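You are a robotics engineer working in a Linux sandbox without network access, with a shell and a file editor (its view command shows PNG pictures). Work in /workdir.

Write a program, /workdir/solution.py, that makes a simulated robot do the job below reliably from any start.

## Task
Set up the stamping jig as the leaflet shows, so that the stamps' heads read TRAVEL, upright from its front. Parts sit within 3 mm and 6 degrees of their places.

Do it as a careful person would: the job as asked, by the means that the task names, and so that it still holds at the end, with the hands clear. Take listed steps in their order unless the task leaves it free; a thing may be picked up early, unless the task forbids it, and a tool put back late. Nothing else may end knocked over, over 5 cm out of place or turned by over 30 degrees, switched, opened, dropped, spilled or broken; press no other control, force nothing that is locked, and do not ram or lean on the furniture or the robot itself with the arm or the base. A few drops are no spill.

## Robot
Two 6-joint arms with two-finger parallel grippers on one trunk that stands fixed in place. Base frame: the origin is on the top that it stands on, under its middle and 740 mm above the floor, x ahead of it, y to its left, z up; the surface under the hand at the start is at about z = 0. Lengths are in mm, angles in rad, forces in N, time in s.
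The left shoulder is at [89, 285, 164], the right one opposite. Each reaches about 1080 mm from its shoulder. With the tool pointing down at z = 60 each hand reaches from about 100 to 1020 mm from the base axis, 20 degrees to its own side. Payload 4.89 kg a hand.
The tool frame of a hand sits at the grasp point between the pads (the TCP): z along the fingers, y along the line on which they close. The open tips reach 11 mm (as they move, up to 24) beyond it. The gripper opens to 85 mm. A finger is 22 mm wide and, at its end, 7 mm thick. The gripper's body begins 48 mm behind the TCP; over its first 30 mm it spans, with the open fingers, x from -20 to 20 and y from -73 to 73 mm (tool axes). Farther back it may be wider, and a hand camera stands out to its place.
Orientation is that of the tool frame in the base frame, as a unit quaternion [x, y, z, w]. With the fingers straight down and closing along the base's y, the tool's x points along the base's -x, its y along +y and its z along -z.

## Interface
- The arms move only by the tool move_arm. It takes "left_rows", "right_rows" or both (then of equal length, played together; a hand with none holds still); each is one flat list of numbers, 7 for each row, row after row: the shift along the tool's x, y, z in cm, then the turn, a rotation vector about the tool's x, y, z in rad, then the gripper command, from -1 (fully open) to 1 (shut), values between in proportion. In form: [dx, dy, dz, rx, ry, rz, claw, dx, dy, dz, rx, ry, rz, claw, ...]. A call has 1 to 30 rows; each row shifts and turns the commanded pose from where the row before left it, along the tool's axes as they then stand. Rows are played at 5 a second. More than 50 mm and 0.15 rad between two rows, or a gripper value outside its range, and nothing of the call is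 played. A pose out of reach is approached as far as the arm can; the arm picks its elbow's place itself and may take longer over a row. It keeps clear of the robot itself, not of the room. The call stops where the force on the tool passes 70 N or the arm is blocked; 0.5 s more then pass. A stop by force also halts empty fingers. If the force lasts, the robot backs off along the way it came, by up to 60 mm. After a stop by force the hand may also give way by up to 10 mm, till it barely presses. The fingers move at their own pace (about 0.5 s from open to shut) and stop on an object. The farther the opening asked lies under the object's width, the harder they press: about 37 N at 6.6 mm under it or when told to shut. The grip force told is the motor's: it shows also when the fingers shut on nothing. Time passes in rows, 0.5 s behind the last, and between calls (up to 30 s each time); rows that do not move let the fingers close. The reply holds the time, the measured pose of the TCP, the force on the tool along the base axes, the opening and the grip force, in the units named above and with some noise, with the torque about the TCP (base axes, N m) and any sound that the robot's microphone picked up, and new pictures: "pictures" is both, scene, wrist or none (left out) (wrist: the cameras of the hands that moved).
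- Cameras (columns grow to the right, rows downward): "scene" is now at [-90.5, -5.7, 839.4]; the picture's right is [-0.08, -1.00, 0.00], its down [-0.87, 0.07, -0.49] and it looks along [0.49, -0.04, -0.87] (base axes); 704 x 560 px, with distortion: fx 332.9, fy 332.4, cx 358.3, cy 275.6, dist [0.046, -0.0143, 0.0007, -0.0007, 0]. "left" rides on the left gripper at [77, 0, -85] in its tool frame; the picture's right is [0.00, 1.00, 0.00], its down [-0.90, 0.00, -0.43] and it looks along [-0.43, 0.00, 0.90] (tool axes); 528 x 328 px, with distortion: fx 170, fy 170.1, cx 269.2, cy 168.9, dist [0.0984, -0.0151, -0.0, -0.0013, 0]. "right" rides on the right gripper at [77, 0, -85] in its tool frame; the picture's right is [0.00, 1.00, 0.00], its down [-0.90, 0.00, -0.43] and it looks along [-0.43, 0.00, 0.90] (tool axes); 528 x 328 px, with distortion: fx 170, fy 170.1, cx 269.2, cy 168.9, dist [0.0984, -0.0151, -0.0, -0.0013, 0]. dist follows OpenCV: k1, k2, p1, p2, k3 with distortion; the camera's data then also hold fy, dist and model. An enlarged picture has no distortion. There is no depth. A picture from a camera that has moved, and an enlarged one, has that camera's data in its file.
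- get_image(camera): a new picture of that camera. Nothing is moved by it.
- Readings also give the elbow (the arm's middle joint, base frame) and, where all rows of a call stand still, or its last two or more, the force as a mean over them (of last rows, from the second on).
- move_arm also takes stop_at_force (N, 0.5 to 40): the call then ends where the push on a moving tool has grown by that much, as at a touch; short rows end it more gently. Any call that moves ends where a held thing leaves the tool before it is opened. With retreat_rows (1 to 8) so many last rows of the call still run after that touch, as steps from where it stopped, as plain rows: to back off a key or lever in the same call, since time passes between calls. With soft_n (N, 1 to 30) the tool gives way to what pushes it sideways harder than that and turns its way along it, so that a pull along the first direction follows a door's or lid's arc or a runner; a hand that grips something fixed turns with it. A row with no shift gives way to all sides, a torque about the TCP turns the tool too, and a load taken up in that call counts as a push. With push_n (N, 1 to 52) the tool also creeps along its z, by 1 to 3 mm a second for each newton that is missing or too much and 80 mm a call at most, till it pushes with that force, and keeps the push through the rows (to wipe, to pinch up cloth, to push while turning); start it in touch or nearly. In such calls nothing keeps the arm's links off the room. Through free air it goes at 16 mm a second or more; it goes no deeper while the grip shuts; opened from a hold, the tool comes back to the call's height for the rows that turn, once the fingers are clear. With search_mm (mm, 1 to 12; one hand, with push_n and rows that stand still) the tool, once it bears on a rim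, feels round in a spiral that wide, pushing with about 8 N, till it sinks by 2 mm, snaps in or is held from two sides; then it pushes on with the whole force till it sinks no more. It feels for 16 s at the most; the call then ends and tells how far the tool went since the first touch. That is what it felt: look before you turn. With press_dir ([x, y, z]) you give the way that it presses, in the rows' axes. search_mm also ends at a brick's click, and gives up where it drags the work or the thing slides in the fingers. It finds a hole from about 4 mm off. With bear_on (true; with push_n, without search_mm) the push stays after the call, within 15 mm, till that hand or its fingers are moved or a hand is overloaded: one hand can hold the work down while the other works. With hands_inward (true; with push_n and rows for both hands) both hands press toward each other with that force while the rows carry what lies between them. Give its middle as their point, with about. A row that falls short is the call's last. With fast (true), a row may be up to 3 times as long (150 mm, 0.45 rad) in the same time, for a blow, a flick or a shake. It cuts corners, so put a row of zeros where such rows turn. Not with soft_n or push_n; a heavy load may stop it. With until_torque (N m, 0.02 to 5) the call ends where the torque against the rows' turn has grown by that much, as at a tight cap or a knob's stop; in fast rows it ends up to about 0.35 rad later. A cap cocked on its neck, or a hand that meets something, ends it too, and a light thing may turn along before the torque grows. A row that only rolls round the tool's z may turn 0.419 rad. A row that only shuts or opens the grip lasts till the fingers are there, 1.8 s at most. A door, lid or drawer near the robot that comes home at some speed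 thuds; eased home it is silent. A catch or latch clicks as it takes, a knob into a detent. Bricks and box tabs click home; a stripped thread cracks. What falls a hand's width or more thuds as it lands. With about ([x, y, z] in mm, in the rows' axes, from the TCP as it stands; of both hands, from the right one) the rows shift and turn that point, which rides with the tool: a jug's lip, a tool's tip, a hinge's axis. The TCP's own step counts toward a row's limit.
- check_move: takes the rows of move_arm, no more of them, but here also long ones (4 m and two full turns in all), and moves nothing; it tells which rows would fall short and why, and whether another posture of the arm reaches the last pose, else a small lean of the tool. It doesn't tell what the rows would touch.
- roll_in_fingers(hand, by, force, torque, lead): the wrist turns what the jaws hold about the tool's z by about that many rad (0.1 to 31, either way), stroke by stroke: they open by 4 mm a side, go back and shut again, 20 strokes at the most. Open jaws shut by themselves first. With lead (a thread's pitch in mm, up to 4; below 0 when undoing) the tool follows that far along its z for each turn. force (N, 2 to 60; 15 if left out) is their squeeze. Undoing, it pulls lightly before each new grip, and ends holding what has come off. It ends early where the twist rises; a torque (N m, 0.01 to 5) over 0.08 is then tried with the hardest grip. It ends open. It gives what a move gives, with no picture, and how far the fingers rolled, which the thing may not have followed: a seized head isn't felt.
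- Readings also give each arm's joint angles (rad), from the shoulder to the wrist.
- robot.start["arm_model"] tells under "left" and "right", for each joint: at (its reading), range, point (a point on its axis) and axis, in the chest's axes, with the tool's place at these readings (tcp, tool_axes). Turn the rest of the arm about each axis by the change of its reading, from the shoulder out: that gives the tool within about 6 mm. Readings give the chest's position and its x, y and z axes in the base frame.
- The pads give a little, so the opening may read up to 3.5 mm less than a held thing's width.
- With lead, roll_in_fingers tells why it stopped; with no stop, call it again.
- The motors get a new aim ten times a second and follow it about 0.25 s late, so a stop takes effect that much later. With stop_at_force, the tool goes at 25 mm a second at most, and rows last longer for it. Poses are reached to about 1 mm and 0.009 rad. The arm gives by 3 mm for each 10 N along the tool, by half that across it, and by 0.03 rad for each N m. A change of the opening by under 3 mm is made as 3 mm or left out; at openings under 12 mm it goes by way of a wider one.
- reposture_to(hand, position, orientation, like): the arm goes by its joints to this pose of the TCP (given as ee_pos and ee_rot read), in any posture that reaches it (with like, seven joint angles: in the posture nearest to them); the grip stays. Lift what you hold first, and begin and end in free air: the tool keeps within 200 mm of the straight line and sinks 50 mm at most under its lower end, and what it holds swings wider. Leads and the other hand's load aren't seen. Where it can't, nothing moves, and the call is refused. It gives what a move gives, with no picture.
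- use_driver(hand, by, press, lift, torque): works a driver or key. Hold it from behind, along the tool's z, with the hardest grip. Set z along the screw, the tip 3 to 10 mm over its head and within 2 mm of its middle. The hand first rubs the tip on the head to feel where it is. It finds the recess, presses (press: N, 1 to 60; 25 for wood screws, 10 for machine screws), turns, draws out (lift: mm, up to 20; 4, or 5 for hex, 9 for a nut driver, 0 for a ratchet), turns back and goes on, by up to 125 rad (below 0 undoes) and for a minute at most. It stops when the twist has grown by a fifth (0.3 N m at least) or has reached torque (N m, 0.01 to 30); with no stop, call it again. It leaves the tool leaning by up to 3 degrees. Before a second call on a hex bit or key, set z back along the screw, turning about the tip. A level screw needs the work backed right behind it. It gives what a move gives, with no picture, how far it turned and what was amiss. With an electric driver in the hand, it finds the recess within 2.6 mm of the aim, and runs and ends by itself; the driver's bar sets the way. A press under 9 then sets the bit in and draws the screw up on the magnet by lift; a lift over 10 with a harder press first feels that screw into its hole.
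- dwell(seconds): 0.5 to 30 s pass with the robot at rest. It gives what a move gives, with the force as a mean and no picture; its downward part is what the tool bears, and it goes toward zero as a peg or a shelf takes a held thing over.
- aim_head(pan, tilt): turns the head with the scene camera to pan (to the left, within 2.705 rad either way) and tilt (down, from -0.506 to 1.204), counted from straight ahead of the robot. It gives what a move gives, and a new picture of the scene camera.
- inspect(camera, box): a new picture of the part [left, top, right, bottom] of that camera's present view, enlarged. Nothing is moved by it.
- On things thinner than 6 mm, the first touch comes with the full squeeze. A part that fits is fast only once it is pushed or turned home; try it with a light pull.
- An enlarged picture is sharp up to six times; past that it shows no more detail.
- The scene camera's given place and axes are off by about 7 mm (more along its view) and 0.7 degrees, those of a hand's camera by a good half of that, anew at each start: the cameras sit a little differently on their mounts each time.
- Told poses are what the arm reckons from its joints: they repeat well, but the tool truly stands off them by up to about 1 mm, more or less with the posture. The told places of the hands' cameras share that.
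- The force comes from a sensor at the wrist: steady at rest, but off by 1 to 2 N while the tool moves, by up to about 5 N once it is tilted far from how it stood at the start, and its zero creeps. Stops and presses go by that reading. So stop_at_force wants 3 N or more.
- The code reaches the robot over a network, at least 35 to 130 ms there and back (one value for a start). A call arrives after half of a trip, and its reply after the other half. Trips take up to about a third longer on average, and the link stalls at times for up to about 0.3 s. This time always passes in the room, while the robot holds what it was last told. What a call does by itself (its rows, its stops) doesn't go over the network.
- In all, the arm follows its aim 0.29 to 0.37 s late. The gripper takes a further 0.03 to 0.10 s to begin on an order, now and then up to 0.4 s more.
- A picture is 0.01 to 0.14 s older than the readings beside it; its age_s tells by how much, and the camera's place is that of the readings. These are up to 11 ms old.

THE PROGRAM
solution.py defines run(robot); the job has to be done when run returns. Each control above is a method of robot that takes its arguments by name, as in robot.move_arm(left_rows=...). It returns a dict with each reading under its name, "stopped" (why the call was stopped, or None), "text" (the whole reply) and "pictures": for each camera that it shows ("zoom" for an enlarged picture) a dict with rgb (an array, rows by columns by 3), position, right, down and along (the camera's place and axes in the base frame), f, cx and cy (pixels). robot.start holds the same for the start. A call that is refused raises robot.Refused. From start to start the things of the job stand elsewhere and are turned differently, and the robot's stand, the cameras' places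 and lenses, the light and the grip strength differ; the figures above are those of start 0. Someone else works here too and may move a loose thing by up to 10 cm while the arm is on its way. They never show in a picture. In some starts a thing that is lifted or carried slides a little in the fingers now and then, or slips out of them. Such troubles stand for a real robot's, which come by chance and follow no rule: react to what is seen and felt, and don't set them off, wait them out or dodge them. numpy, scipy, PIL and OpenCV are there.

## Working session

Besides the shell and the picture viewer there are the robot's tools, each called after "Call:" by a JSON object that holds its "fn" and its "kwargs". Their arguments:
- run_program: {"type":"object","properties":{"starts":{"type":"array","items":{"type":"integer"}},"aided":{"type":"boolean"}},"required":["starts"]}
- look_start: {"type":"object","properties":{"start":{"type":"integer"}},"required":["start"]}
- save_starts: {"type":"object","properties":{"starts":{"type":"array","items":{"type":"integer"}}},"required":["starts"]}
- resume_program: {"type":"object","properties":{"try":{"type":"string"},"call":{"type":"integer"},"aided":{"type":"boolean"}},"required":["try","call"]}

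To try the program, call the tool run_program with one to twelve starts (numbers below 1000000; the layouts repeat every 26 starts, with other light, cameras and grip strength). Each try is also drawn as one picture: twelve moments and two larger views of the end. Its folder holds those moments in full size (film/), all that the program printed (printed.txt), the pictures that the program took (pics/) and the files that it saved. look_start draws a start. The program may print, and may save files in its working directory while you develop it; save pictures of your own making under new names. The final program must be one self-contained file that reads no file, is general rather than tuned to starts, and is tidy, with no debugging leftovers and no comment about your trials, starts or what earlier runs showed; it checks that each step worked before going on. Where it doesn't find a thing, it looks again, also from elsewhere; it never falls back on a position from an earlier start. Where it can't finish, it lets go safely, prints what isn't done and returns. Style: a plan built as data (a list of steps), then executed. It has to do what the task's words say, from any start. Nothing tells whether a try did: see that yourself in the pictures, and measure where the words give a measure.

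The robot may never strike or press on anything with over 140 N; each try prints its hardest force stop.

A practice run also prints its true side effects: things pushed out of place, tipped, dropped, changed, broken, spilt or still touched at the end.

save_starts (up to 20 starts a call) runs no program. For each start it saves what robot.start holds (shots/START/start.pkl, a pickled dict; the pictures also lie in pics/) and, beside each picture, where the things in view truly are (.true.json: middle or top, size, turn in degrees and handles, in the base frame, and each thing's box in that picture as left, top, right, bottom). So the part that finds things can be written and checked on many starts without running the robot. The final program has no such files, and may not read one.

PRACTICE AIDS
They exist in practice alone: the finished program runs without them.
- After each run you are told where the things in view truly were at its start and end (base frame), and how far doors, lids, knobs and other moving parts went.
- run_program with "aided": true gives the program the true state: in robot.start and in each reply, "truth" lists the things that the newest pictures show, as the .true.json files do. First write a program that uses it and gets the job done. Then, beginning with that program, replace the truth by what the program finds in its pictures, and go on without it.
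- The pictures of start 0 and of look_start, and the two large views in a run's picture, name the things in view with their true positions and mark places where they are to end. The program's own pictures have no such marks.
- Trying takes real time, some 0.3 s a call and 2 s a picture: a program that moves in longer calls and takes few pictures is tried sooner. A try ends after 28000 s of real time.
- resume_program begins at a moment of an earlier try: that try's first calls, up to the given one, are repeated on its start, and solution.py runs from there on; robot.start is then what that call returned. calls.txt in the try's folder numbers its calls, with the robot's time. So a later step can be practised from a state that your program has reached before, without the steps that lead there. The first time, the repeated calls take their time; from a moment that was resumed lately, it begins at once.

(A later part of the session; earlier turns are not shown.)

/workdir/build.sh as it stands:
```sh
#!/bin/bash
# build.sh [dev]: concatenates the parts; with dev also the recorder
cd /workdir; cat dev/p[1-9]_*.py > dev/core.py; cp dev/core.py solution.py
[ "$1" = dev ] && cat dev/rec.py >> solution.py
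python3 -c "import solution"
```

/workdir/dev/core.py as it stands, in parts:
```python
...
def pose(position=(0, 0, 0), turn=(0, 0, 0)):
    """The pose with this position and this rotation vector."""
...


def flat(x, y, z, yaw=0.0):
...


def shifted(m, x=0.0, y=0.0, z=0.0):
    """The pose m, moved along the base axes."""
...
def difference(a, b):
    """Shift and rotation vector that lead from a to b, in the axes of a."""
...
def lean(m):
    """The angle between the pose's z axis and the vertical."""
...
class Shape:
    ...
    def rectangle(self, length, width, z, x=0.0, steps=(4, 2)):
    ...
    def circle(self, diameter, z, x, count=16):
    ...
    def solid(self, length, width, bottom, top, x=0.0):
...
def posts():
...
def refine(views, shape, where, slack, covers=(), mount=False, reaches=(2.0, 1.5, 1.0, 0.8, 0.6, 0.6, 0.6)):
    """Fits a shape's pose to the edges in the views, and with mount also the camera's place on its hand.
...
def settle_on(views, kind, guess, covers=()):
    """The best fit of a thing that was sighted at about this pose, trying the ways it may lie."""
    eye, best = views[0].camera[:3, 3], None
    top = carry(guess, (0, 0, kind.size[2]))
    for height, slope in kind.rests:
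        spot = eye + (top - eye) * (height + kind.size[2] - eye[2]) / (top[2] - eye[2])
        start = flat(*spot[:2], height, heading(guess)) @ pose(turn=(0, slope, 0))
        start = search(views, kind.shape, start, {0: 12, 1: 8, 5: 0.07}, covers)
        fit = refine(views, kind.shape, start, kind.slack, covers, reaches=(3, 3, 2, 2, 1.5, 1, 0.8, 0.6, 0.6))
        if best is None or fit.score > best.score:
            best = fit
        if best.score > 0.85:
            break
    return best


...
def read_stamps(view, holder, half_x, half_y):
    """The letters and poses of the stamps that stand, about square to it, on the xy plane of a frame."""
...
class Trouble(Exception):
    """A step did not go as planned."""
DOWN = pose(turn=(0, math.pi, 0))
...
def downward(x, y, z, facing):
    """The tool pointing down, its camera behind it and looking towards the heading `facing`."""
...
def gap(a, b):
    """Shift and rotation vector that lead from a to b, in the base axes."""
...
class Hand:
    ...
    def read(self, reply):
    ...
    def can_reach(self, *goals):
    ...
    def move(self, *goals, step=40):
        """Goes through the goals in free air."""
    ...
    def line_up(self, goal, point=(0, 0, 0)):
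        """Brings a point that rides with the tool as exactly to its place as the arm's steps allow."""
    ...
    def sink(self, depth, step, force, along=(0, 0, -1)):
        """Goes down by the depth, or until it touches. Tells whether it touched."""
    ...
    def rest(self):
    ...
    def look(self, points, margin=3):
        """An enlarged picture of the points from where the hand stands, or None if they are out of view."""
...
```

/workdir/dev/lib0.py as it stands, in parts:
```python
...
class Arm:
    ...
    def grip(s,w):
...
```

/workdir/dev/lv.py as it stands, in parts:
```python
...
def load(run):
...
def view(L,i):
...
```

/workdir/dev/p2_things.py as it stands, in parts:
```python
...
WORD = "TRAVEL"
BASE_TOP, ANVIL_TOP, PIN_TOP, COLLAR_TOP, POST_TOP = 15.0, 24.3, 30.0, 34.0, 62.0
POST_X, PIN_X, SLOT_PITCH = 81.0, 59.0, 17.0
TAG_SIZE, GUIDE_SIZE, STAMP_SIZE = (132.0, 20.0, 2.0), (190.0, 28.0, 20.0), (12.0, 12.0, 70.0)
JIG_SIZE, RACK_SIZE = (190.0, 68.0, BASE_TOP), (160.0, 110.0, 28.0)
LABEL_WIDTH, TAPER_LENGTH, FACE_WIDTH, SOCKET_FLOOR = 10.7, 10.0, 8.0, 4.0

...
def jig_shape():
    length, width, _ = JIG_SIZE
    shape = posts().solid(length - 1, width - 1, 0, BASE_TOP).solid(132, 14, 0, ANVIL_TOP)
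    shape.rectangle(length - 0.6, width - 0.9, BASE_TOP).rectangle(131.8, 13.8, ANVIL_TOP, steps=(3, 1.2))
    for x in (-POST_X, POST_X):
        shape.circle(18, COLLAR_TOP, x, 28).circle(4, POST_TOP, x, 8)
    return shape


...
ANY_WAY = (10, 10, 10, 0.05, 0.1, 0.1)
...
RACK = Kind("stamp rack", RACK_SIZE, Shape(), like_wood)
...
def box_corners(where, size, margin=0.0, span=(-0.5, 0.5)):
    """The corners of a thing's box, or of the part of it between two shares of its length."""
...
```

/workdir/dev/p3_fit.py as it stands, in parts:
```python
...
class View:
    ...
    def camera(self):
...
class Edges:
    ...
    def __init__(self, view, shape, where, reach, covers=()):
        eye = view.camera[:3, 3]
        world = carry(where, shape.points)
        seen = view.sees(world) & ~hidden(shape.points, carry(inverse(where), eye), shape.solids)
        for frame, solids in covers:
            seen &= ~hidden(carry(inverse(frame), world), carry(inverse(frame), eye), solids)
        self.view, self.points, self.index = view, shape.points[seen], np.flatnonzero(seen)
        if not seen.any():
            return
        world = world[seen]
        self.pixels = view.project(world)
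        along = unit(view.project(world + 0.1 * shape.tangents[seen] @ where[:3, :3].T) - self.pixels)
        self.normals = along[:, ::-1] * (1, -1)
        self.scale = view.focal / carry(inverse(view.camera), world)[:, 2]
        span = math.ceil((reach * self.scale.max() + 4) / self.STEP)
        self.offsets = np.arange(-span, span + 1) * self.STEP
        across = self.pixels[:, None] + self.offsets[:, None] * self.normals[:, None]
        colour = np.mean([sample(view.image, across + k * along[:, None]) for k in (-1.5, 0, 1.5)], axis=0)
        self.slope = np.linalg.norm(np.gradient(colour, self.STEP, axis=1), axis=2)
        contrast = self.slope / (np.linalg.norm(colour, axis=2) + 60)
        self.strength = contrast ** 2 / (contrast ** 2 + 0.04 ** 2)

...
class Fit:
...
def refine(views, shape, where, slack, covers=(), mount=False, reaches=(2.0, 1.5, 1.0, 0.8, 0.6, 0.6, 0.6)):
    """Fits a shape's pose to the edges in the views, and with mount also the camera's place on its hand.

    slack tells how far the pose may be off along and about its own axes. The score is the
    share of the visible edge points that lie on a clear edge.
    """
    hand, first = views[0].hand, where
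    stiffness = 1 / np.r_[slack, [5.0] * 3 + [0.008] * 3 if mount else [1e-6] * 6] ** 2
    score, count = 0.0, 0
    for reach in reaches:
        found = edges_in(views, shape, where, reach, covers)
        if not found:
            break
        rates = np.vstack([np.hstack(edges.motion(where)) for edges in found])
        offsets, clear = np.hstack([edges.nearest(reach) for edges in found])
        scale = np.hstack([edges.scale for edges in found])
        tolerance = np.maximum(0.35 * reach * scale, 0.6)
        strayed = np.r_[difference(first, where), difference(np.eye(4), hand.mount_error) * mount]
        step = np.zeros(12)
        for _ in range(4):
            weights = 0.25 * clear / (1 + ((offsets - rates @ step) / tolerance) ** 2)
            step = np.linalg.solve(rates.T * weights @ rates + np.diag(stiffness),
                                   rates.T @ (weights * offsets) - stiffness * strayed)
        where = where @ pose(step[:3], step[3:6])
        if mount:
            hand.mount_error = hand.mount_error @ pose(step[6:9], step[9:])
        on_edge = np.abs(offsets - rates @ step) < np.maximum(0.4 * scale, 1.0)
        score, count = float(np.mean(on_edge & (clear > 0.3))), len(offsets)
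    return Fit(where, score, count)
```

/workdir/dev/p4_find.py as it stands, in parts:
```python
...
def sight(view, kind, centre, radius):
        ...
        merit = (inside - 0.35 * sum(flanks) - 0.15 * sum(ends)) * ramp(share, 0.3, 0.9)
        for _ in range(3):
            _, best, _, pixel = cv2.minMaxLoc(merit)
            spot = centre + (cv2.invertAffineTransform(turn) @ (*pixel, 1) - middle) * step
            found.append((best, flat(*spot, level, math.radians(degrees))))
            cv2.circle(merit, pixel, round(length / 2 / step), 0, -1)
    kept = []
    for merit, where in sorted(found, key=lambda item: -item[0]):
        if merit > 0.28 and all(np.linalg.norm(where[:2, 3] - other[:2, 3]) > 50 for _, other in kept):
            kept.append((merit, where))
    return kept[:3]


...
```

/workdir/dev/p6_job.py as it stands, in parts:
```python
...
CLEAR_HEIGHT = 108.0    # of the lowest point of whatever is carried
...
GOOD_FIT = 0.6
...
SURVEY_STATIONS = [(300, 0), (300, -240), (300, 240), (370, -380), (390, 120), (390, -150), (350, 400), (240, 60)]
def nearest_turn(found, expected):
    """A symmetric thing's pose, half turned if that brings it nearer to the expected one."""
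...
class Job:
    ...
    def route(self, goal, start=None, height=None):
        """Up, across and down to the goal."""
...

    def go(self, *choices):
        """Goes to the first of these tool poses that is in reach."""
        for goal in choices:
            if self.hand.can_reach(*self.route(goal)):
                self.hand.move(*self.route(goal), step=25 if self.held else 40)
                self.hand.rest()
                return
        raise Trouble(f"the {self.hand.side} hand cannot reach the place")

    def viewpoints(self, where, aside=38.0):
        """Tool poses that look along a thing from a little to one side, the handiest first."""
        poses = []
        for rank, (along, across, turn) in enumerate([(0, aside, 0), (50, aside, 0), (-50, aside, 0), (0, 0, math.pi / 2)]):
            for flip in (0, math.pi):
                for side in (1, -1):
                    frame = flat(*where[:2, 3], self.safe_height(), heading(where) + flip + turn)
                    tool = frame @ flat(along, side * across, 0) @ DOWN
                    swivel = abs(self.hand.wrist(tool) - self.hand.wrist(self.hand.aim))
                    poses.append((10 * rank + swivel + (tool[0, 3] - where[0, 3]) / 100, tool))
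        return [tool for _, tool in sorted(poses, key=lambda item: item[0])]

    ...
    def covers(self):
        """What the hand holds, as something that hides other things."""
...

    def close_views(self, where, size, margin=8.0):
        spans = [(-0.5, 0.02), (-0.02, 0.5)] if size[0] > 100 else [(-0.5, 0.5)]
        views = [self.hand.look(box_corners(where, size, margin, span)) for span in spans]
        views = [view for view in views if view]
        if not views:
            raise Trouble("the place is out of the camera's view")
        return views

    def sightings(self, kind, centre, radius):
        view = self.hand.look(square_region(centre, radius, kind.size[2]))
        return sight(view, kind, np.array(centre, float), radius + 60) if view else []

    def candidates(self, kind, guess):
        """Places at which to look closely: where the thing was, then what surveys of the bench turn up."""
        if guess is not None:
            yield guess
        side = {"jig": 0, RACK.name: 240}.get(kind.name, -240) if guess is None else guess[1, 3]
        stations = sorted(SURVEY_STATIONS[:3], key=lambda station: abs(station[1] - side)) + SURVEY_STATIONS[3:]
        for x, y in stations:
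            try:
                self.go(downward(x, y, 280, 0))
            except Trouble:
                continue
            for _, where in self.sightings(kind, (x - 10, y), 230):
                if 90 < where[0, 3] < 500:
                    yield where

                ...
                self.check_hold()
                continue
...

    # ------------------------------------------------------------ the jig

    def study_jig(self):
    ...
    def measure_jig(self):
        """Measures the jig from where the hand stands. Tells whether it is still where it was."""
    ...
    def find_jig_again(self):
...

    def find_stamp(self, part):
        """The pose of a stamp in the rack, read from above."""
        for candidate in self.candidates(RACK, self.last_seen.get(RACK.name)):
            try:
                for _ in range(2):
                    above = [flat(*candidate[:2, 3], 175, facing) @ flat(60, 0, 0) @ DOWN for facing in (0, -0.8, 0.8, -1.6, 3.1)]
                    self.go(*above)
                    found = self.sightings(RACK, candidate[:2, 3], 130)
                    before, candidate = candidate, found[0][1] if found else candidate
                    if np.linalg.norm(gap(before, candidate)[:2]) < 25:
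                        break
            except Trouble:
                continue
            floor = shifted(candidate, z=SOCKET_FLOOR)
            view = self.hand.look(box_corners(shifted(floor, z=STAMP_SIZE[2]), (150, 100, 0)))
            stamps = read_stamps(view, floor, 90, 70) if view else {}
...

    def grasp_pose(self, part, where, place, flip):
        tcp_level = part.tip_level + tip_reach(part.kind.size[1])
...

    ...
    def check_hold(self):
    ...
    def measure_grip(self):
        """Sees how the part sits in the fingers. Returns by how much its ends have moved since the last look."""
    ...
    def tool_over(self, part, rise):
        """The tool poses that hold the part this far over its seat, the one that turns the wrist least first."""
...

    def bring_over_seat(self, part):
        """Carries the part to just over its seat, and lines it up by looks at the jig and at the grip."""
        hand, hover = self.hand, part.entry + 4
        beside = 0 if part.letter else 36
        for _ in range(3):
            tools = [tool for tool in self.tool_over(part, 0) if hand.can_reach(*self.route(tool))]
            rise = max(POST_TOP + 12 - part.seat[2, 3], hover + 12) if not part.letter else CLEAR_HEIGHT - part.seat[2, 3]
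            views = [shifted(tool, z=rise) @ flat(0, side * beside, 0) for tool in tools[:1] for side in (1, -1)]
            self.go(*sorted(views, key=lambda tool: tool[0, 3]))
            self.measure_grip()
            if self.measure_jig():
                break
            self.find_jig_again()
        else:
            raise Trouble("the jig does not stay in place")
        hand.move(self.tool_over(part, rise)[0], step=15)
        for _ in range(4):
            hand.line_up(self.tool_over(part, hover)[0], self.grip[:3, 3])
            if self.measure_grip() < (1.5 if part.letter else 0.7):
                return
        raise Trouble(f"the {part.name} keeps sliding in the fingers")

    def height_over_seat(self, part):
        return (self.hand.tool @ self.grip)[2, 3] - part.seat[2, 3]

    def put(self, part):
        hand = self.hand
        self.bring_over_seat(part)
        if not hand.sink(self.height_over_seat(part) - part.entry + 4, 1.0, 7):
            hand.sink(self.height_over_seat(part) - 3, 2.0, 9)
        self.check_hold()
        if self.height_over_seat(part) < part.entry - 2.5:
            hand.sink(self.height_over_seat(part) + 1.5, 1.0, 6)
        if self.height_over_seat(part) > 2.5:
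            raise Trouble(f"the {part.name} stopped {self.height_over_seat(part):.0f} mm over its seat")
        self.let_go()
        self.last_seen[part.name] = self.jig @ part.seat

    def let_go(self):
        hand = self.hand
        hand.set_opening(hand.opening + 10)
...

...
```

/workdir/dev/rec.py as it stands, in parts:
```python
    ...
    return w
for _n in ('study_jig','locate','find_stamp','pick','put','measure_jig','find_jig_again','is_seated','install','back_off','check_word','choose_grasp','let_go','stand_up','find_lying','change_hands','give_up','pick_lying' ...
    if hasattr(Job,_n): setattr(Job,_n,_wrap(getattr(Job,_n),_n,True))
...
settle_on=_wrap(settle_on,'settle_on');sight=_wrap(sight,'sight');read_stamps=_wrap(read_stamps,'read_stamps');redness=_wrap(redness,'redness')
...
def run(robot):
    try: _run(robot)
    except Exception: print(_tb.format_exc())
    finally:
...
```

View /tmp/a.png

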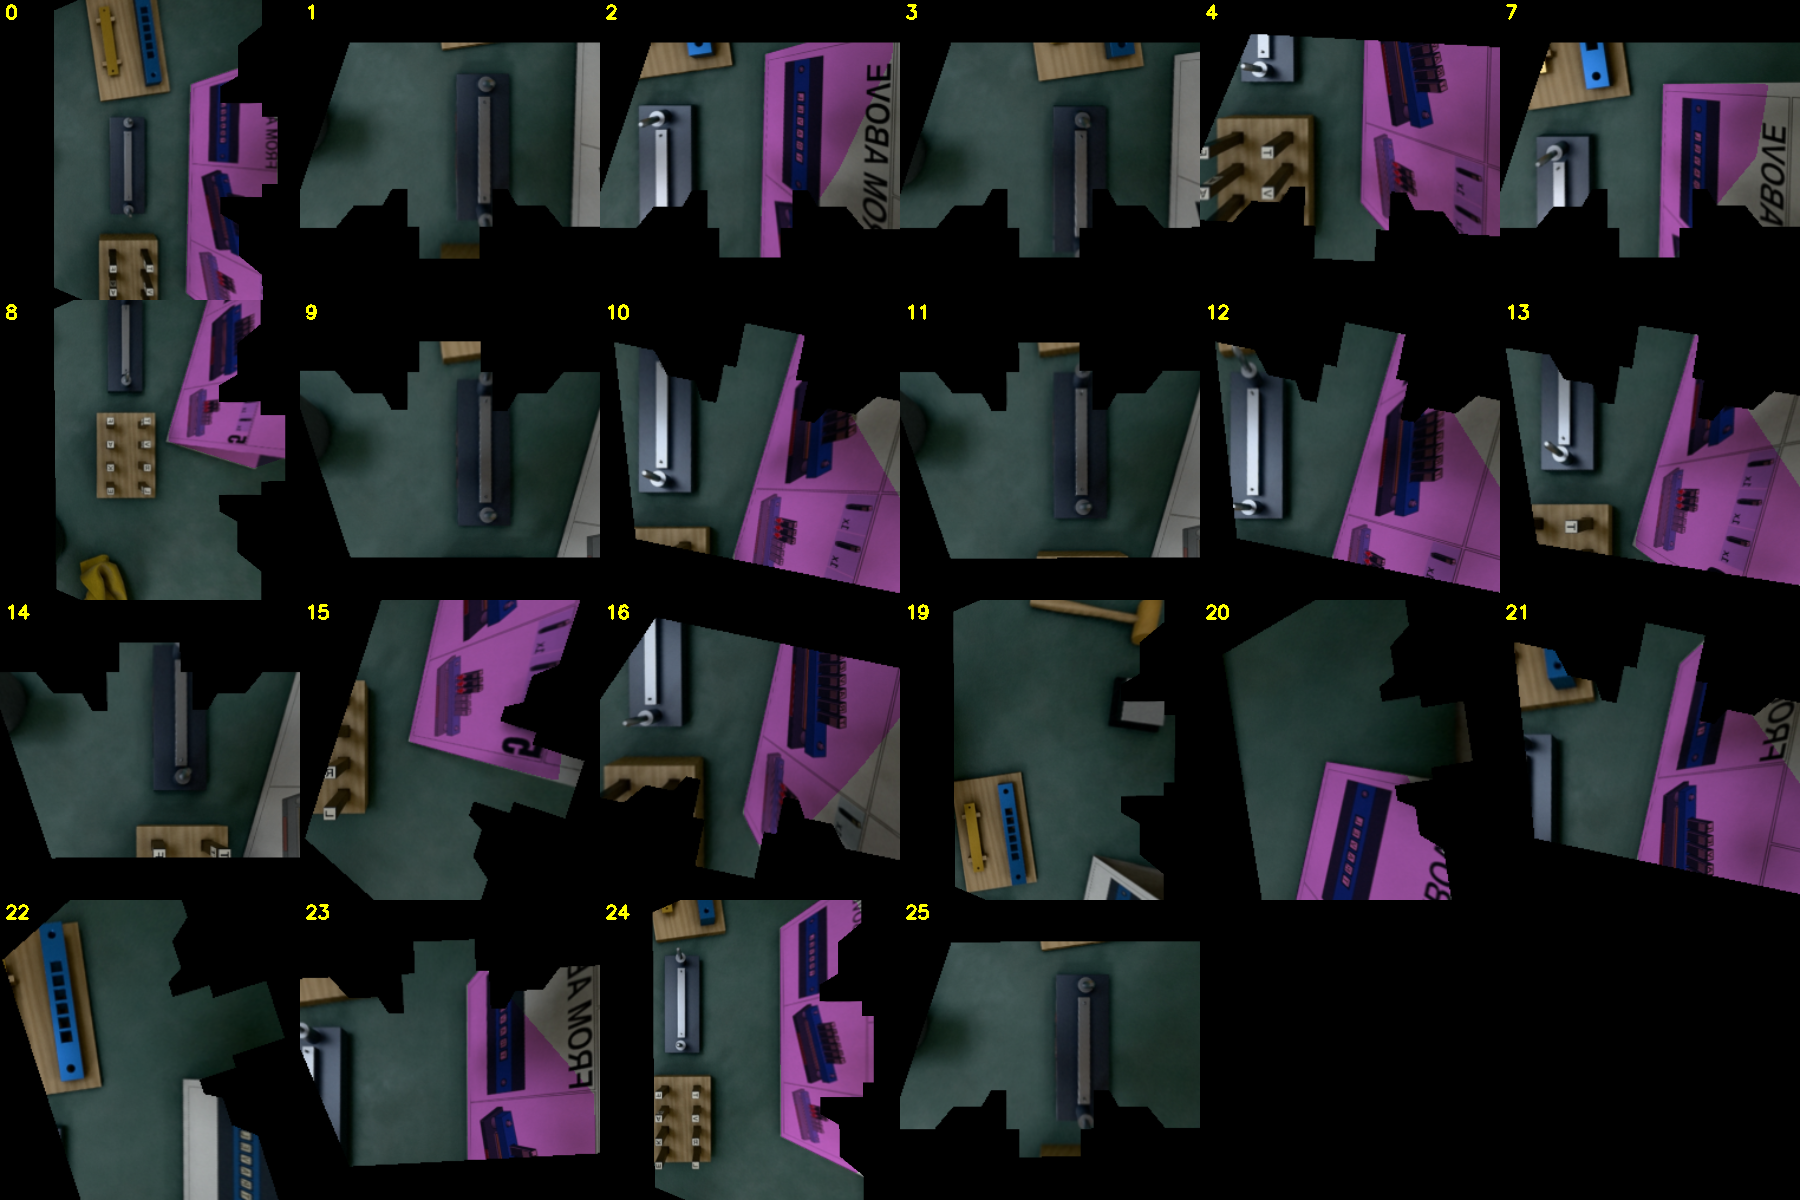

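```bash
cd /workdir/dev && cat > v7.py <<'E'
from lv import *
L=load('010_start2')
def shape(base,anvil,collar,post,w=67.1,l=189.4):
    s=S.posts().solid(189,67,0,base).solid(132,14,0,anvil)
    s.rectangle(l,w,base).rectangle(131.8,13.8,anvil,steps=(3,1.2))
    for x in (-81,81): s.circle(18,collar,x,28).circle(4,post,x,8)
    return s
def views(ids,h):
    vs=[view(L,i) for i in ids]
    for v in vs: v.hand=h
    return vs
for par in [(15,24.3,34,62),(15.7,25,34,62),(15.7,24.8,34,62),(16,25,34,62),(15.7,25,34.5,62.5),(15.7,25,34.7,62.7)]:
    h=view(L,40).hand
    vs=views(range(28,36),h)
    f=S.refine(vs,shape(*par),S.flat(259,30.2,0,math.radians(89.8)),S.LEVEL,mount=True)
    f=S.refine(vs,shape(*par),f.pose,S.LEVEL,mount=True)
    out=[]
    for ids,kind,w in [((38,39,40,41),S.TAG,S.flat(222.5,-211,18,math.radians(81.7))),((52,53,54,55),S.GUIDE,S.flat(296.2,-221.6,9.5,math.radians(81.7))),((62,63),S.GUIDE,S.flat(259.2,29.8,33.5,math.radians(89.6))),((48,49),S.TAG,S.flat(258.6,30,25,math.radians(89.5)))]:
        g=S.refine(views(ids,h),kind.shape,w,S.ANY_WAY); out.append((g.pose[:3,3].round(1).tolist(),round(g.score,2)))
    print(par,round(f.score,3),S.difference(np.eye(4),h.mount_error).round(4),out)
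E
python3 v7.py; grep -l . ../shots/2/pics/*.true.json | head -1 | xargs cat | head -c 1500
```

```text
(15, 24.3, 34, 62) 0.912 [-3.0890e-01  1.6690e-01 -2.6667e+00 -6.9000e-03 -7.0000e-04  7.0000e-04] [([222.5, -210.9, 17.5], 0.94), ([296.2, -221.6, 9.3], 0.91), ([259.2, 29.8, 33.3], 0.92), ([258.6, 30.0, 26.0], 0.96)]
(15.7, 25, 34, 62) 0.973 [ 2.8100e-02  5.0100e-02 -3.1842e+00 -8.3000e-03 -2.0000e-03  0.0000e+00] [([222.4, -211.1, 18.3], 0.97), ([296.1, -221.8, 10.0], 0.95), ([259.1, 29.8, 33.8], 0.92), ([258.5, 29.9, 26.5], 0.96)]
(15.7, 24.8, 34, 62) 0.975 [-8.9900e-02  1.2700e-02 -3.1233e+00 -8.3000e-03 -1.6000e-03  2.0000e-04] [([222.4, -211.0, 18.1], 0.97), ([296.2, -221.7, 9.9], 0.95), ([259.1, 29.8, 33.7], 0.92), ([258.5, 29.9, 26.4], 0.96)]
(16, 25, 34, 62) 0.959 [ 2.6060e-01 -7.5000e-02 -3.3212e+00 -8.8000e-03 -2.9000e-03 -2.0000e-04] [([222.2, -211.2, 18.7], 0.98), ([296.1, -221.9, 10.2], 0.96), ([259.1, 29.7, 33.9], 0.91), ([258.5, 29.8, 26.6], 0.96)]
(15.7, 25, 34.5, 62.5) 0.925 [-2.5350e-01  3.6820e-01 -3.2612e+00 -7.3000e-03 -1.0000e-03  7.0000e-04] [([222.5, -210.9, 18.2], 0.95), ([296.2, -221.6, 10.0], 0.92), ([259.2, 29.8, 33.9], 0.92), ([258.5, 30.0, 26.6], 0.96)]
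(15.7, 25, 34.7, 62.7) 0.913 [-3.0520e-01  4.7210e-01 -3.2998e+00 -6.9000e-03 -8.0000e-04  8.0000e-04] [([222.5, -210.9, 18.2], 0.95), ([296.2, -221.6, 10.0], 0.92), ([259.2, 29.8, 34.0], 0.92), ([258.6, 30.0, 26.7], 0.96)]
{"time_s": 0.0, "things": [{"name": "stamping jig", "centre": [260.0, 30.0, 31.0], "size": [190.0, 68.0, 62.0], "yaw": -90.0, "tilt": 0, "foot_top_z": [0.0, 62.0]}, {"name": "long brass tag", "centre": [223.0, -211.0, 20.0], "size": [132.0, 20.0, 2.0], "yaw": -98.0, "tilt": 0, "foot_top_z": [19.0, 21.0]}, {"name": "stamp guide", "centre": [297.0, -222.0, 20.0], "size": [190.0, 28.0, 20.0], "yaw": -98.0, "tilt": 0, "foot_top_z": [10.0, 30.0]}, {"name": "letter e stamp", "centre": [230.0, 307.0, 39.0], "size": [12.0, 12.0, 70.0], "yaw": -90.0, "tilt": 0, "foot_top_z": [4.0, 74.0]}, {"name": "letter a stamp", "centre": [230.0, 231.0, 39.0], "size": [12.0, 12.0, 70.0], "yaw": 0.0, "tilt": 0, "foot_top_z": [4.0, 74.0]}, {"name": "letter l stamp", "centre": [290.0, 307.0, 39.0], "size": [12.0, 12.0, 70.0], "yaw": -90.0, "tilt": 0, "foot_top_z": [4.0, 74.0]}, {"name": "letter r stamp", "centre": [290.0, 269.0, 39.0], "size": [12.0, 12.0, 70.0], "yaw": -180.0, "tilt": 0, "foot_top_z": [4.0, 74.0]}, {"name": "letter v stamp", "centre": [290.0, 231.0, 39.0], "size": [12.0, 12.0, 70.0], "yaw": -90.0, "tilt": 0, "foot_top_z": [4.0, 74.0]}, {"name": "letter t stamp", "centre": [290.0, 193.0, 39.0], "size": [12.0, 12.0, 70.0], "yaw": -90.0, "tilt": 0, "foot_top_z": [4.0, 74.0]}, {"name": "stamping jig leaflet", "centre": [481.0, 80.0, 133.0], "size": [420.0, 193.0, 265.0], "yaw": -89.0, "tilt": 0, "foot_top_z": [0.0, 265.0], "box": [-27, 8, 188, 187]}, {"name": "copper wire spool", "centre
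```

```bash
cd /workdir && python3 - <<'E'
def sub(f,a,b):
    s=open(f).read(); assert s.count(a)==1,(f,a,s.count(a)); open(f,'w').write(s.replace(a,b))
def between(f,a,b,new):
    s=open(f).read(); i=s.index(a); j=s.index(b,i); open(f,'w').write(s[:i]+new+s[j:])
f='dev/p2_things.py'
sub(f,'15.0, 24.3, 30.0, 34.0, 62.0','16.0, 25.0, 31.0, 34.0, 62.0')
sub(f,'width - 0.9, BASE_TOP).rectangle(131.8, 13.8, ANVIL_TOP, steps','width - 0.9, BASE_TOP - 0.3).rectangle(131.8, 13.8, ANVIL_TOP - 0.1, steps')
sub(f,'solid(length - 1, width - 1, 0, BASE_TOP).solid(132, 14, 0, ANVIL_TOP)','solid(length - 1, width - 1, 0, BASE_TOP - 0.3).solid(132, 14, 0, ANVIL_TOP - 0.1)')
sub(f,'10.7, 10.0, 8.0, 4.0','10.7, 8.5, 8.8, 4.0')
f='dev/p6_job.py'
between(f,'    def candidates(self','    # ------------------------------------------------------------ the jig','''    def lookouts(self, kind, guess):
        """Takes the hand to one place after another, and yields the middle and radius of what it overlooks there."""
        side = {"jig": 0, RACK.name: 240}.get(kind.name, -240) if guess is None else guess[1, 3]
        stations = sorted(SURVEY_STATIONS[:3], key=lambda station: abs(station[1] - side)) + SURVEY_STATIONS[3:]
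        places = [([downward(x, y, 280, 0)], (x - 10, y), 230) for x, y in stations]
        if guess is not None:
            places.insert(0, (self.over_rack(guess) if kind is RACK else self.viewpoints(guess), guess[:2, 3], 130))
        for tools, centre, radius in places:
            tool = self.first_in_reach(tools)
            if tool is not None:
                self.travel(tool)
                yield centre, radius

    def identify(self, kind, centre, radius):
        """The pose of a thing that has the colour and the edges of its kind, and the views that show it; or None."""
        lying = replace(kind, slack=kind.slack if self.hand.calibrated else ANY_WAY)
        for rough in self.sightings(kind, centre, radius):
            views = self.close_views(rough, kind.size, 14)
            fit = settle_on(views, lying, rough, self.covers())
            if fit.score > GOOD_FIT and fit.count > 60 and lean(fit.pose) < 0.3:
                return fit.pose, views
        return None

    def locate(self, kind, guess=None):
        """Finds a thing and measures it from close above. The hand goes low only over what has been identified."""
        for centre, radius in self.lookouts(kind, guess):
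            aimed_at = guess if radius < 200 else None
            for _ in range(4):
                found = self.identify(kind, centre, radius)
                if found is None:
                    break
                if aimed_at is not None:
                    change = gap(aimed_at, nearest_turn(found[0], aimed_at))
                    if np.linalg.norm(change[:2]) < 25 and abs(change[5]) < 0.3:
                        return found
                aimed_at, centre, radius = found[0], found[0][:2, 3], 130
                self.go(*self.viewpoints(aimed_at))
        raise Trouble(f"the {kind.name} was not found")

''')
between(f,'    def go(self','    def viewpoints','''    def first_in_reach(self, tools):
        return next((tool for tool in tools if self.hand.can_reach(*self.route(tool))), None)

    def travel(self, tool):
        self.hand.move(*self.route(tool), step=25 if self.held else 40)
        self.hand.rest()
        self.check_hold()

    def go(self, *choices):
        """Goes to the first of these tool poses that is in reach."""
        tool = self.first_in_reach(choices)
        if tool is None:
            raise Trouble(f"the {self.hand.side} hand cannot reach the place")
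        self.travel(tool)

    @staticmethod
    def over_rack(rack):
        return [flat(*rack[:2, 3], 175, facing) @ flat(50, 0, 0) @ DOWN for facing in (0, -0.8, 0.8, -1.6, 1.6, 3.1)]

''')
between(f,'    def close_views','    def sightings','''    def close_views(self, where, size, margin=8.0):
        spans = [(-0.5, 0.02), (-0.02, 0.5)] if size[0] > 100 else [(-0.5, 0.5)]
        views = [self.hand.look(box_corners(where, size, margin, span)) for span in spans]
        return [view for view in views if view]

''')
between(f,'    def find_stamp','    def grasp_pose','''    def find_stamp(self, part):
        """The pose of a stamp in the rack, read from above."""
        for centre, radius in self.lookouts(RACK, self.last_seen.get(RACK.name)):
            for rack in self.sightings(RACK, centre, radius)[:2]:
                floor = shifted(rack, z=SOCKET_FLOOR)
                view = self.hand.look(box_corners(shifted(floor, z=STAMP_SIZE[2]), (150, 100, 0)))
                stamps = read_stamps(view, floor, 90, 70) if view else {}
                if stamps:
                    self.last_seen[RACK.name] = rack
                    self.last_seen.update({f"stamp {letter}": where for letter, where in stamps.items()})
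                if part.letter in stamps:
                    return stamps[part.letter]
        raise Trouble(f"{part.name} was not found")

''')
between(f,'    def bring_over_seat','    def let_go','''    def bring_over_seat(self, part):
        """Carries the part to just over its seat, and lines it up by looks at the jig and at the grip."""
        hand, hover = self.hand, part.entry + 4
        # Beside the jig, the part hides little of it and is itself seen against the bare mat.
        beside, rise = (50, CLEAR_HEIGHT - part.seat[2, 3]) if part.letter else (36, POST_TOP + 15 - part.seat[2, 3])
        for _ in range(3):
            tool = self.first_in_reach(self.tool_over(part, 0))
            spots = [] if tool is None else [shifted(tool, z=rise) @ flat(0, side * beside, 0) for side in (1, -1)]
            self.go(*sorted(spots, key=lambda spot: spot[0, 3]))
            self.measure_grip()
            if self.measure_jig():
                break
            self.find_jig_again()
        else:
            raise Trouble("the jig does not stay in place")
        hand.move(self.tool_over(part, rise)[0], step=15)
        for _ in range(4):
            hand.line_up(self.tool_over(part, hover)[0], self.grip[:3, 3])
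            if part.letter or self.measure_grip() < 0.7:
                return
        raise Trouble(f"the {part.name} keeps sliding in the fingers")

    def height_over_seat(self, part):
        return (self.hand.tool @ self.grip)[2, 3] - part.seat[2, 3]

    def put(self, part):
        """Lowers the part onto its seat by feel, and lets go only once the seat bears it."""
        hand = self.hand
        self.bring_over_seat(part)
        self.check_hold()
        touched = hand.sink(self.height_over_seat(part) - part.entry + 4, 1.0, 7)
        if not touched:
            hand.sink(self.height_over_seat(part) - 3, 2.0, 9)
        if self.height_over_seat(part) < part.entry - 2.5:
            touched = hand.sink(self.height_over_seat(part) + 6, 1.0, 6)
        self.check_hold()
        if not touched or abs(self.height_over_seat(part)) > 2.5:
            raise Trouble(f"the {part.name} came to {self.height_over_seat(part):.0f} mm over its seat")
        self.let_go()
        self.last_seen[part.name] = self.jig @ part.seat

''')
f='dev/p3_fit.py'
sub(f,'''    hand, first = views[0].hand, where
    stiffness''','''    if not views:
        return Fit(where, 0.0, 0)
    hand, first = views[0].hand, where
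    stiffness''')
sub(f,'''    eye, best = views[0].camera[:3, 3], None
''','''    if not views:
        return Fit(guess, 0.0, 0)
    eye, best = views[0].camera[:3, 3], None
''')
sub(f,'self.view, self.points, self.index = view, shape.points[seen], np.flatnonzero(seen)','self.view, self.points = view, shape.points[seen]')
sub('dev/rec.py',"'study_jig','locate',","'study_jig','locate','identify',")
E
./build.sh dev; grep -n "check_hold" dev/p6_job.py
```

```text
75:        self.check_hold()
318:        self.check_hold()
327:    def check_hold(self):
335:        self.check_hold()
386:        self.check_hold()
392:        self.check_hold()Traceback (most recent call last):
  File "<stdin>", line 140, in <module>
  File "<stdin>", line 2, in sub
AssertionError: ('dev/p3_fit.py', '    eye, best = views[0].camera[:3, 3], None\n', 0)
```

Call:
{"fn": "run_program", "kwargs": {"starts": [0,1,3,4]}}

```text
start 0: the program ran to its end; ended at 18 s after 10 calls; force stops 0; side effects: none; picture: runs/011_start0/film.png
truly, at the start (base frame, mm): stamping jig middle [241.0, -8.0, 31.0], turned 140.0 degrees; long brass tag middle [225.0, -240.0, 20.0], turned -101.0 degrees; stamp guide middle [297.0, -254.0, 20.0], turned -101.0 degrees; letter e stamp middle [230.0, 257.0, 39.0], turned -90.0 degrees; letter a stamp middle [230.0, 181.0, 39.0], turned 0.0 degrees; letter l stamp middle [290.0, 257.0, 39.0], turned -90.0 degrees; letter r stamp middle [290.0, 219.0, 39.0], turned -180.0 degrees; letter v stamp middle [290.0, 181.0, 39.0], turned -90.0 degrees; letter t stamp middle [290.0, 143.0, 39.0], turned -90.0 degrees; stamping jig leaflet middle [484.0, -27.0, 133.0], turned -91.0 degrees; copper wire spool middle [575.0, 575.0, 24.0],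 turned 90.0 degrees; brass wire spool middle [560.0, 660.0, 24.0], turned 90.0 degrees; letter k stamp middle [230.0, 219.0, 39.0], turned -90.0 degrees; stamp rack middle [260.0, 200.0, 14.0], turned -90.0 degrees; duster middle [218.0, 499.0, 23.0], its own corners [[254.0, 523.0, 1.0], [197.0, 582.0, 1.0], [240.0, 588.0, 28.0], [169.0, 419.0, 1.0]], 18% lying open; jig parts board middle [262.0, -247.0, 10.0], turned -101.0 degrees
truly, at the end (base frame, mm): stamping jig middle [241.0, -8.0, 31.0], turned 140.0 degrees; long brass tag middle [225.0, -240.0, 20.0], turned -101.0 degrees; stamp guide middle [297.0, -254.0, 20.0], turned -101.0 degrees; letter e stamp middle [230.0, 257.0, 39.0], turned -90.0 degrees; letter a stamp middle [230.0, 181.0, 39.0], turned 0.0 degrees; letter l stamp middle [290.0, 257.0, 39.0], turned -90.0 degrees; letter r stamp middle [290.0, 219.0, 39.0], turned -180.0 degrees; letter v stamp middle [290.0, 181.0, 39.0], turned -90.0 degrees; letter t stamp middle [290.0, 143.0, 39.0], turned -90.0 degrees; stamping jig leaflet middle [484.0, -27.0, 133.0], turned -91.0 degrees; letter f stamp middle [230.0, 143.0, 39.0], turned -90.0 degrees; letter k stamp middle [230.0, 219.0, 39.0], turned -90.0 degrees; stamp rack middle [260.0, 200.0, 14.0], turned -90.0 degrees; jig parts board middle [262.0, -247.0, 10.0], turned -101.0 degrees
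Traceback (most recent call last):
  File "solution.py", line 1313, in run
    try: _run(robot)
         ~~~~^^^^^^^
  File "solution.py", line 1249, in run
    action(job, *arguments)
    ~~~~~~^^^^^^^^^^^^^^^^^
  File "solution.py", line 1293, in w
    try: r=fn(*a,**k)
           ~~^^^^^^^^
  File "solution.py", line 942, in study_jig
    self.jig = self.locate(kind, self.jig)[0]
               ~~~~~~~~~~~^^^^^^^^^^^^^^^^
  File "solution.py", line 1293, in w
    try: r=fn(*a,**k)
           ~~^^^^^^^^
  File "solution.py", line 925, in locate
    found = self.identify(kind, centre, radius)
  File "solution.py", line 914, in identify
    views = self.close_views(rough, kind.size, 14)
  File "solution.py", line 890, in close_views
    views = [self.hand.look(box_corners(where, size, margin, span)) for span in spans]
                            ~~~~~~~~~~~^^^^^^^^^^^^^^^^^^^^^^^^^^^
  File "solution.py", line 296, in box_corners
    return carry(where, [(x, y, z) for x in (span[0] * length - margin, span[1] * length + margin)
  File "solution.py", line 39, in carry
    return np.asarray(points, float) @ m[:3, :3].T + m[:3, 3]
                                       ~^^^^^^^^
TypeError: tuple indices must be integers or slices, not tuple

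start 1: the program ran to its end; ended at 18 s after 10 calls; force stops 0; side effects: none; picture: runs/011_start1/film.png
truly, at the start (base frame, mm): stamping jig middle [375.0, 110.0, 31.0], turned -35.0 degrees; long brass tag middle [325.0, -175.0, 20.0], turned -89.0 degrees; stamp guide middle [419.0, -241.0, 20.0], turned -108.0 degrees; letter e stamp middle [330.0, 357.0, 39.0], turned -90.0 degrees; letter a stamp middle [330.0, 281.0, 39.0], turned 0.0 degrees; letter l stamp middle [390.0, 357.0, 39.0], turned -90.0 degrees; letter r stamp middle [390.0, 319.0, 39.0], turned -180.0 degrees; letter v stamp middle [390.0, 281.0, 39.0], turned -90.0 degrees; letter t stamp middle [390.0, 243.0, 39.0], turned -90.0 degrees; stamping jig leaflet middle [591.0, 121.0, 133.0], turned -89.0 degrees; duster middle [318.0, 599.0, 23.0], its own corners [[354.0, 623.0, 1.0], [297.0, 682.0, 1.0], [340.0, 688.0, 28.0], [269.0, 519.0, 1.0]], 18% lying open; letter k stamp middle [330.0, 319.0, 39.0], turned -90.0 degrees; jig parts board middle [363.0, -174.0, 10.0], turned -89.0 degrees; stamp rack middle [360.0, 300.0, 14.0], turned -90.0 degrees; letter f stamp middle [330.0, 243.0, 39.0], turned -90.0 degrees; copper wire spool middle [675.0, 675.0, 24.0], turned 90.0 degrees
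truly, at the end (base frame, mm): stamping jig middle [375.0, 110.0, 31.0], turned -35.0 degrees; long brass tag middle [325.0, -175.0, 20.0], turned -89.0 degrees; stamp guide middle [419.0, -241.0, 20.0], turned -108.0 degrees; letter e stamp middle [330.0, 357.0, 39.0], turned -90.0 degrees; letter a stamp middle [330.0, 281.0, 39.0], turned 0.0 degrees; letter l stamp middle [390.0, 357.0, 39.0], turned -90.0 degrees; letter r stamp middle [390.0, 319.0, 39.0], turned -180.0 degrees; letter v stamp middle [390.0, 281.0, 39.0], turned -90.0 degrees; letter t stamp middle [390.0, 243.0, 39.0], turned -90.0 degrees; jig parts board middle [363.0, -174.0, 10.0], turned -89.0 degrees; letter f stamp middle [330.0, 243.0, 39.0], turned -90.0 degrees; stamping jig leaflet middle [591.0, 121.0, 133.0], turned -89.0 degrees; letter k stamp middle [330.0, 319.0, 39.0], turned -90.0 degrees; stamp rack middle [360.0, 300.0, 14.0], turned -90.0 degrees
Traceback (most recent call last):
  File "solution.py", line 1313, in run
    try: _run(robot)
         ~~~~^^^^^^^
  File "solution.py", line 1249, in run
    action(job, *arguments)
    ~~~~~~^^^^^^^^^^^^^^^^^
  File "solution.py", line 1293, in w
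    try: r=fn(*a,**k)
           ~~^^^^^^^^
  File "solution.py", line 942, in study_jig
    self.jig = self.locate(kind, self.jig)[0]
               ~~~~~~~~~~~^^^^^^^^^^^^^^^^
  File "solution.py", line 1293, in w
    try: r=fn(*a,**k)
           ~~^^^^^^^^
  File "solution.py", line 925, in locate
    found = self.identify(kind, centre, radius)
  File "solution.py", line 914, in identify
    views = self.close_views(rough, kind.size, 14)
  File "solution.py", line 890, in close_views
    views = [self.hand.look(box_corners(where, size, margin, span)) for span in spans]
                            ~~~~~~~~~~~^^^^^^^^^^^^^^^^^^^^^^^^^^^
  File "solution.py", line 296, in box_corners
    return carry(where, [(x, y, z) for x in (span[0] * length - margin, span[1] * length + margin)
  File "solution.py", line 39, in carry
    return np.asarray(points, float) @ m[:3, :3].T + m[:3, 3]
                                       ~^^^^^^^^
TypeError: tuple indices must be integers or slices, not tuple

start 3: the program ran to its end; ended at 21 s after 10 calls; force stops 0; side effects: none; picture: runs/011_start3/film.png
truly, at the start (base frame, mm): stamping jig middle [310.0, -20.0, 31.0], turned -90.0 degrees; long brass tag middle [273.0, -271.0, 20.0], turned -88.0 degrees; stamp guide middle [362.0, -240.0, 20.0], turned 124.0 degrees; letter e stamp middle [280.0, 257.0, 39.0], turned -90.0 degrees; letter a stamp middle [280.0, 181.0, 39.0], turned 0.0 degrees; letter l stamp middle [340.0, 257.0, 39.0], turned -90.0 degrees; letter r stamp middle [340.0, 219.0, 39.0], turned -180.0 degrees; letter v stamp middle [340.0, 181.0, 39.0], turned -90.0 degrees; letter t stamp middle [340.0, 143.0, 39.0], turned -90.0 degrees; stamping jig leaflet middle [570.0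, -19.0, 133.0], turned -89.0 degrees; copper wire spool middle [625.0, 575.0, 24.0], turned 90.0 degrees; jig parts board middle [311.0, -269.0, 10.0], turned -88.0 degrees; brass wire spool middle [610.0, 660.0, 24.0], turned 90.0 degrees; stamping block middle [600.0, -520.0, 15.0], turned -82.0 degrees; letter k stamp middle [280.0, 219.0, 39.0], turned -90.0 degrees; stamp rack middle [310.0, 200.0, 14.0], turned -90.0 degrees
truly, at the end (base frame, mm): stamping jig middle [310.0, -20.0, 31.0], turned -90.0 degrees; long brass tag middle [273.0, -271.0, 20.0], turned -88.0 degrees; stamp guide middle [362.0, -240.0, 20.0], turned 124.0 degrees; letter e stamp middle [280.0, 257.0, 39.0], turned -90.0 degrees; letter a stamp middle [280.0, 181.0, 39.0], turned 0.0 degrees; letter l stamp middle [340.0, 257.0, 39.0], turned -90.0 degrees; letter r stamp middle [340.0, 219.0, 39.0], turned -180.0 degrees; letter v stamp middle [340.0, 181.0, 39.0], turned -90.0 degrees; letter t stamp middle [340.0, 143.0, 39.0], turned -90.0 degrees; letter f stamp middle [280.0, 143.0, 39.0], turned -90.0 degrees; letter k stamp middle [280.0, 219.0, 39.0], turned -90.0 degrees; stamping jig leaflet middle [570.0, -19.0, 133.0], turned -89.0 degrees; stamp rack middle [310.0, 200.0, 14.0], turned -90.0 degrees; jig parts board middle [311.0, -269.0, 10.0], turned -88.0 degrees
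Traceback (most recent call last):
  File "solution.py", line 1313, in run
    try: _run(robot)
         ~~~~^^^^^^^
  File "solution.py", line 1249, in run
    action(job, *arguments)
    ~~~~~~^^^^^^^^^^^^^^^^^
  File "solution.py", line 1293, in w
    try: r=fn(*a,**k)
           ~~^^^^^^^^
  File "solution.py", line 942, in study_jig
    self.jig = self.locate(kind, self.jig)[0]
               ~~~~~~~~~~~^^^^^^^^^^^^^^^^
  File "solution.py", line 1293, in w
    try: r=fn(*a,**k)
           ~~^^^^^^^^
  File "solution.py", line 925, in locate
    found = self.identify(kind, centre, radius)
  File "solution.py", line 914, in identify
    views = self.close_views(rough, kind.size, 14)
  File "solution.py", line 890, in close_views
    views = [self.hand.look(box_corners(where, size, margin, span)) for span in spans]
                            ~~~~~~~~~~~^^^^^^^^^^^^^^^^^^^^^^^^^^^
  File "solution.py", line 296, in box_corners
    return carry(where, [(x, y, z) for x in (span[0] * length - margin, span[1] * length + margin)
  File "solution.py", line 39, in carry
    return np.asarray(points, float) @ m[:3, :3].T + m[:3, 3]
                                       ~^^^^^^^^
TypeError: tuple indices must be integers or slices, not tuple

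start 4: the program ran to its end; ended at 18 s after 10 calls; force stops 0; side effects: none; picture: runs/011_start4/film.png
truly, at the start (base frame, mm): stamping jig middle [260.0, 80.0, 31.0], turned -90.0 degrees; long brass tag middle [228.0, -164.0, 20.0], turned -82.0 degrees; stamp guide middle [349.0, -148.0, 17.0], turned 106.0 degrees; letter e stamp middle [230.0, 357.0, 39.0], turned -90.0 degrees; letter a stamp middle [230.0, 281.0, 39.0], turned 0.0 degrees; letter l stamp middle [290.0, 357.0, 39.0], turned -90.0 degrees; letter r stamp middle [290.0, 319.0, 39.0], turned -180.0 degrees; letter v stamp middle [290.0, 281.0, 39.0], turned -90.0 degrees; letter t stamp middle [290.0, 243.0, 39.0], turned -90.0 degrees; stamping jig leaflet middle [516.0, 119.0, 133.0], turned -94.0 degrees; letter k stamp middle [230.0, 319.0, 39.0], turned -90.0 degrees; stamp rack middle [260.0, 300.0, 14.0], turned -90.0 degrees; duster middle [218.0, 599.0, 23.0], its own corners [[254.0, 623.0, 1.0], [197.0, 682.0, 1.0], [240.0, 688.0, 28.0], [169.0, 519.0, 1.0]], 18% lying open; copper wire spool middle [575.0, 675.0, 24.0], turned 90.0 degrees; letter f stamp middle [230.0, 243.0, 39.0], turned -90.0 degrees; brass wire spool middle [560.0, 760.0, 24.0], turned 90.0 degrees
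truly, at the end (base frame, mm): stamping jig middle [260.0, 80.0, 31.0], turned -90.0 degrees; long brass tag middle [228.0, -164.0, 20.0], turned -82.0 degrees; stamp guide middle [349.0, -148.0, 17.0], turned 106.0 degrees; letter e stamp middle [230.0, 357.0, 39.0], turned -90.0 degrees; letter a stamp middle [230.0, 281.0, 39.0], turned 0.0 degrees; letter l stamp middle [290.0, 357.0, 39.0], turned -90.0 degrees; letter r stamp middle [290.0, 319.0, 39.0], turned -180.0 degrees; letter v stamp middle [290.0, 281.0, 39.0], turned -90.0 degrees; letter t stamp middle [290.0, 243.0, 39.0], turned -90.0 degrees; stamping jig leaflet middle [516.0, 119.0, 133.0], turned -94.0 degrees; jig parts board middle [266.0, -158.0, 10.0], turned -82.0 degrees; letter f stamp middle [230.0, 243.0, 39.0], turned -90.0 degrees; stamp rack middle [260.0, 300.0, 14.0], turned -90.0 degrees; letter k stamp middle [230.0, 319.0, 39.0], turned -90.0 degrees
Traceback (most recent call last):
  File "solution.py", line 1313, in run
    try: _run(robot)
         ~~~~^^^^^^^
  File "solution.py", line 1249, in run
    action(job, *arguments)
    ~~~~~~^^^^^^^^^^^^^^^^^
  File "solution.py", line 1293, in w
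    try: r=fn(*a,**k)
           ~~^^^^^^^^
  File "solution.py", line 942, in study_jig
    self.jig = self.locate(kind, self.jig)[0]
               ~~~~~~~~~~~^^^^^^^^^^^^^^^^
  File "solution.py", line 1293, in w
    try: r=fn(*a,**k)
           ~~^^^^^^^^
  File "solution.py", line 925, in locate
    found = self.identify(kind, centre, radius)
  File "solution.py", line 914, in identify
    views = self.close_views(rough, kind.size, 14)
  File "solution.py", line 890, in close_views
    views = [self.hand.look(box_corners(where, size, margin, span)) for span in spans]
                            ~~~~~~~~~~~^^^^^^^^^^^^^^^^^^^^^^^^^^^
  File "solution.py", line 296, in box_corners
    return carry(where, [(x, y, z) for x in (span[0] * length - margin, span[1] * length + margin)
  File "solution.py", line 39, in carry
    return np.asarray(points, float) @ m[:3, :3].T + m[:3, 3]
                                       ~^^^^^^^^
TypeError: tuple indices must be integers or slices, not tuple
```

```bash
cd /workdir && cat > dev/ed.py <<'E'
def sub(f,a,b):
    f='/workdir/dev/'+f
    s=open(f).read(); assert s.count(a)==1,(f,a,s.count(a)); open(f,'w').write(s.replace(a,b))
def between(f,a,b,new):
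    f='/workdir/dev/'+f
    s=open(f).read(); i=s.index(a); j=s.index(b,i); open(f,'w').write(s[:i]+new+s[j:])
E
cd dev && python3 - <<'E'
from ed import *
sub('p4_find.py','''    eye, best = views[0].camera[:3, 3], None
''','''    if not views:
        return Fit(guess, 0.0, 0)
    eye, best = views[0].camera[:3, 3], None
''')
sub('p3_fit.py','self.view, self.points, self.index = view, shape.points[seen], np.flatnonzero(seen)','self.view, self.points = view, shape.points[seen]')
sub('rec.py',"'study_jig','locate',","'study_jig','locate','identify',")
sub('p4_find.py','''for _, other in kept):
            kept.append((merit, where))''','''for other in kept):
            kept.append(where)''')
sub('rec.py',"except Exception: print(_tb.format_exc())","except Exception: print(_tb.format_exc()[-700:])")
E
cd .. && ./build.sh dev; python3 -m pyflakes solution.py 2>&1 | head
```

```text
python3.13: No module named pyflakes
```

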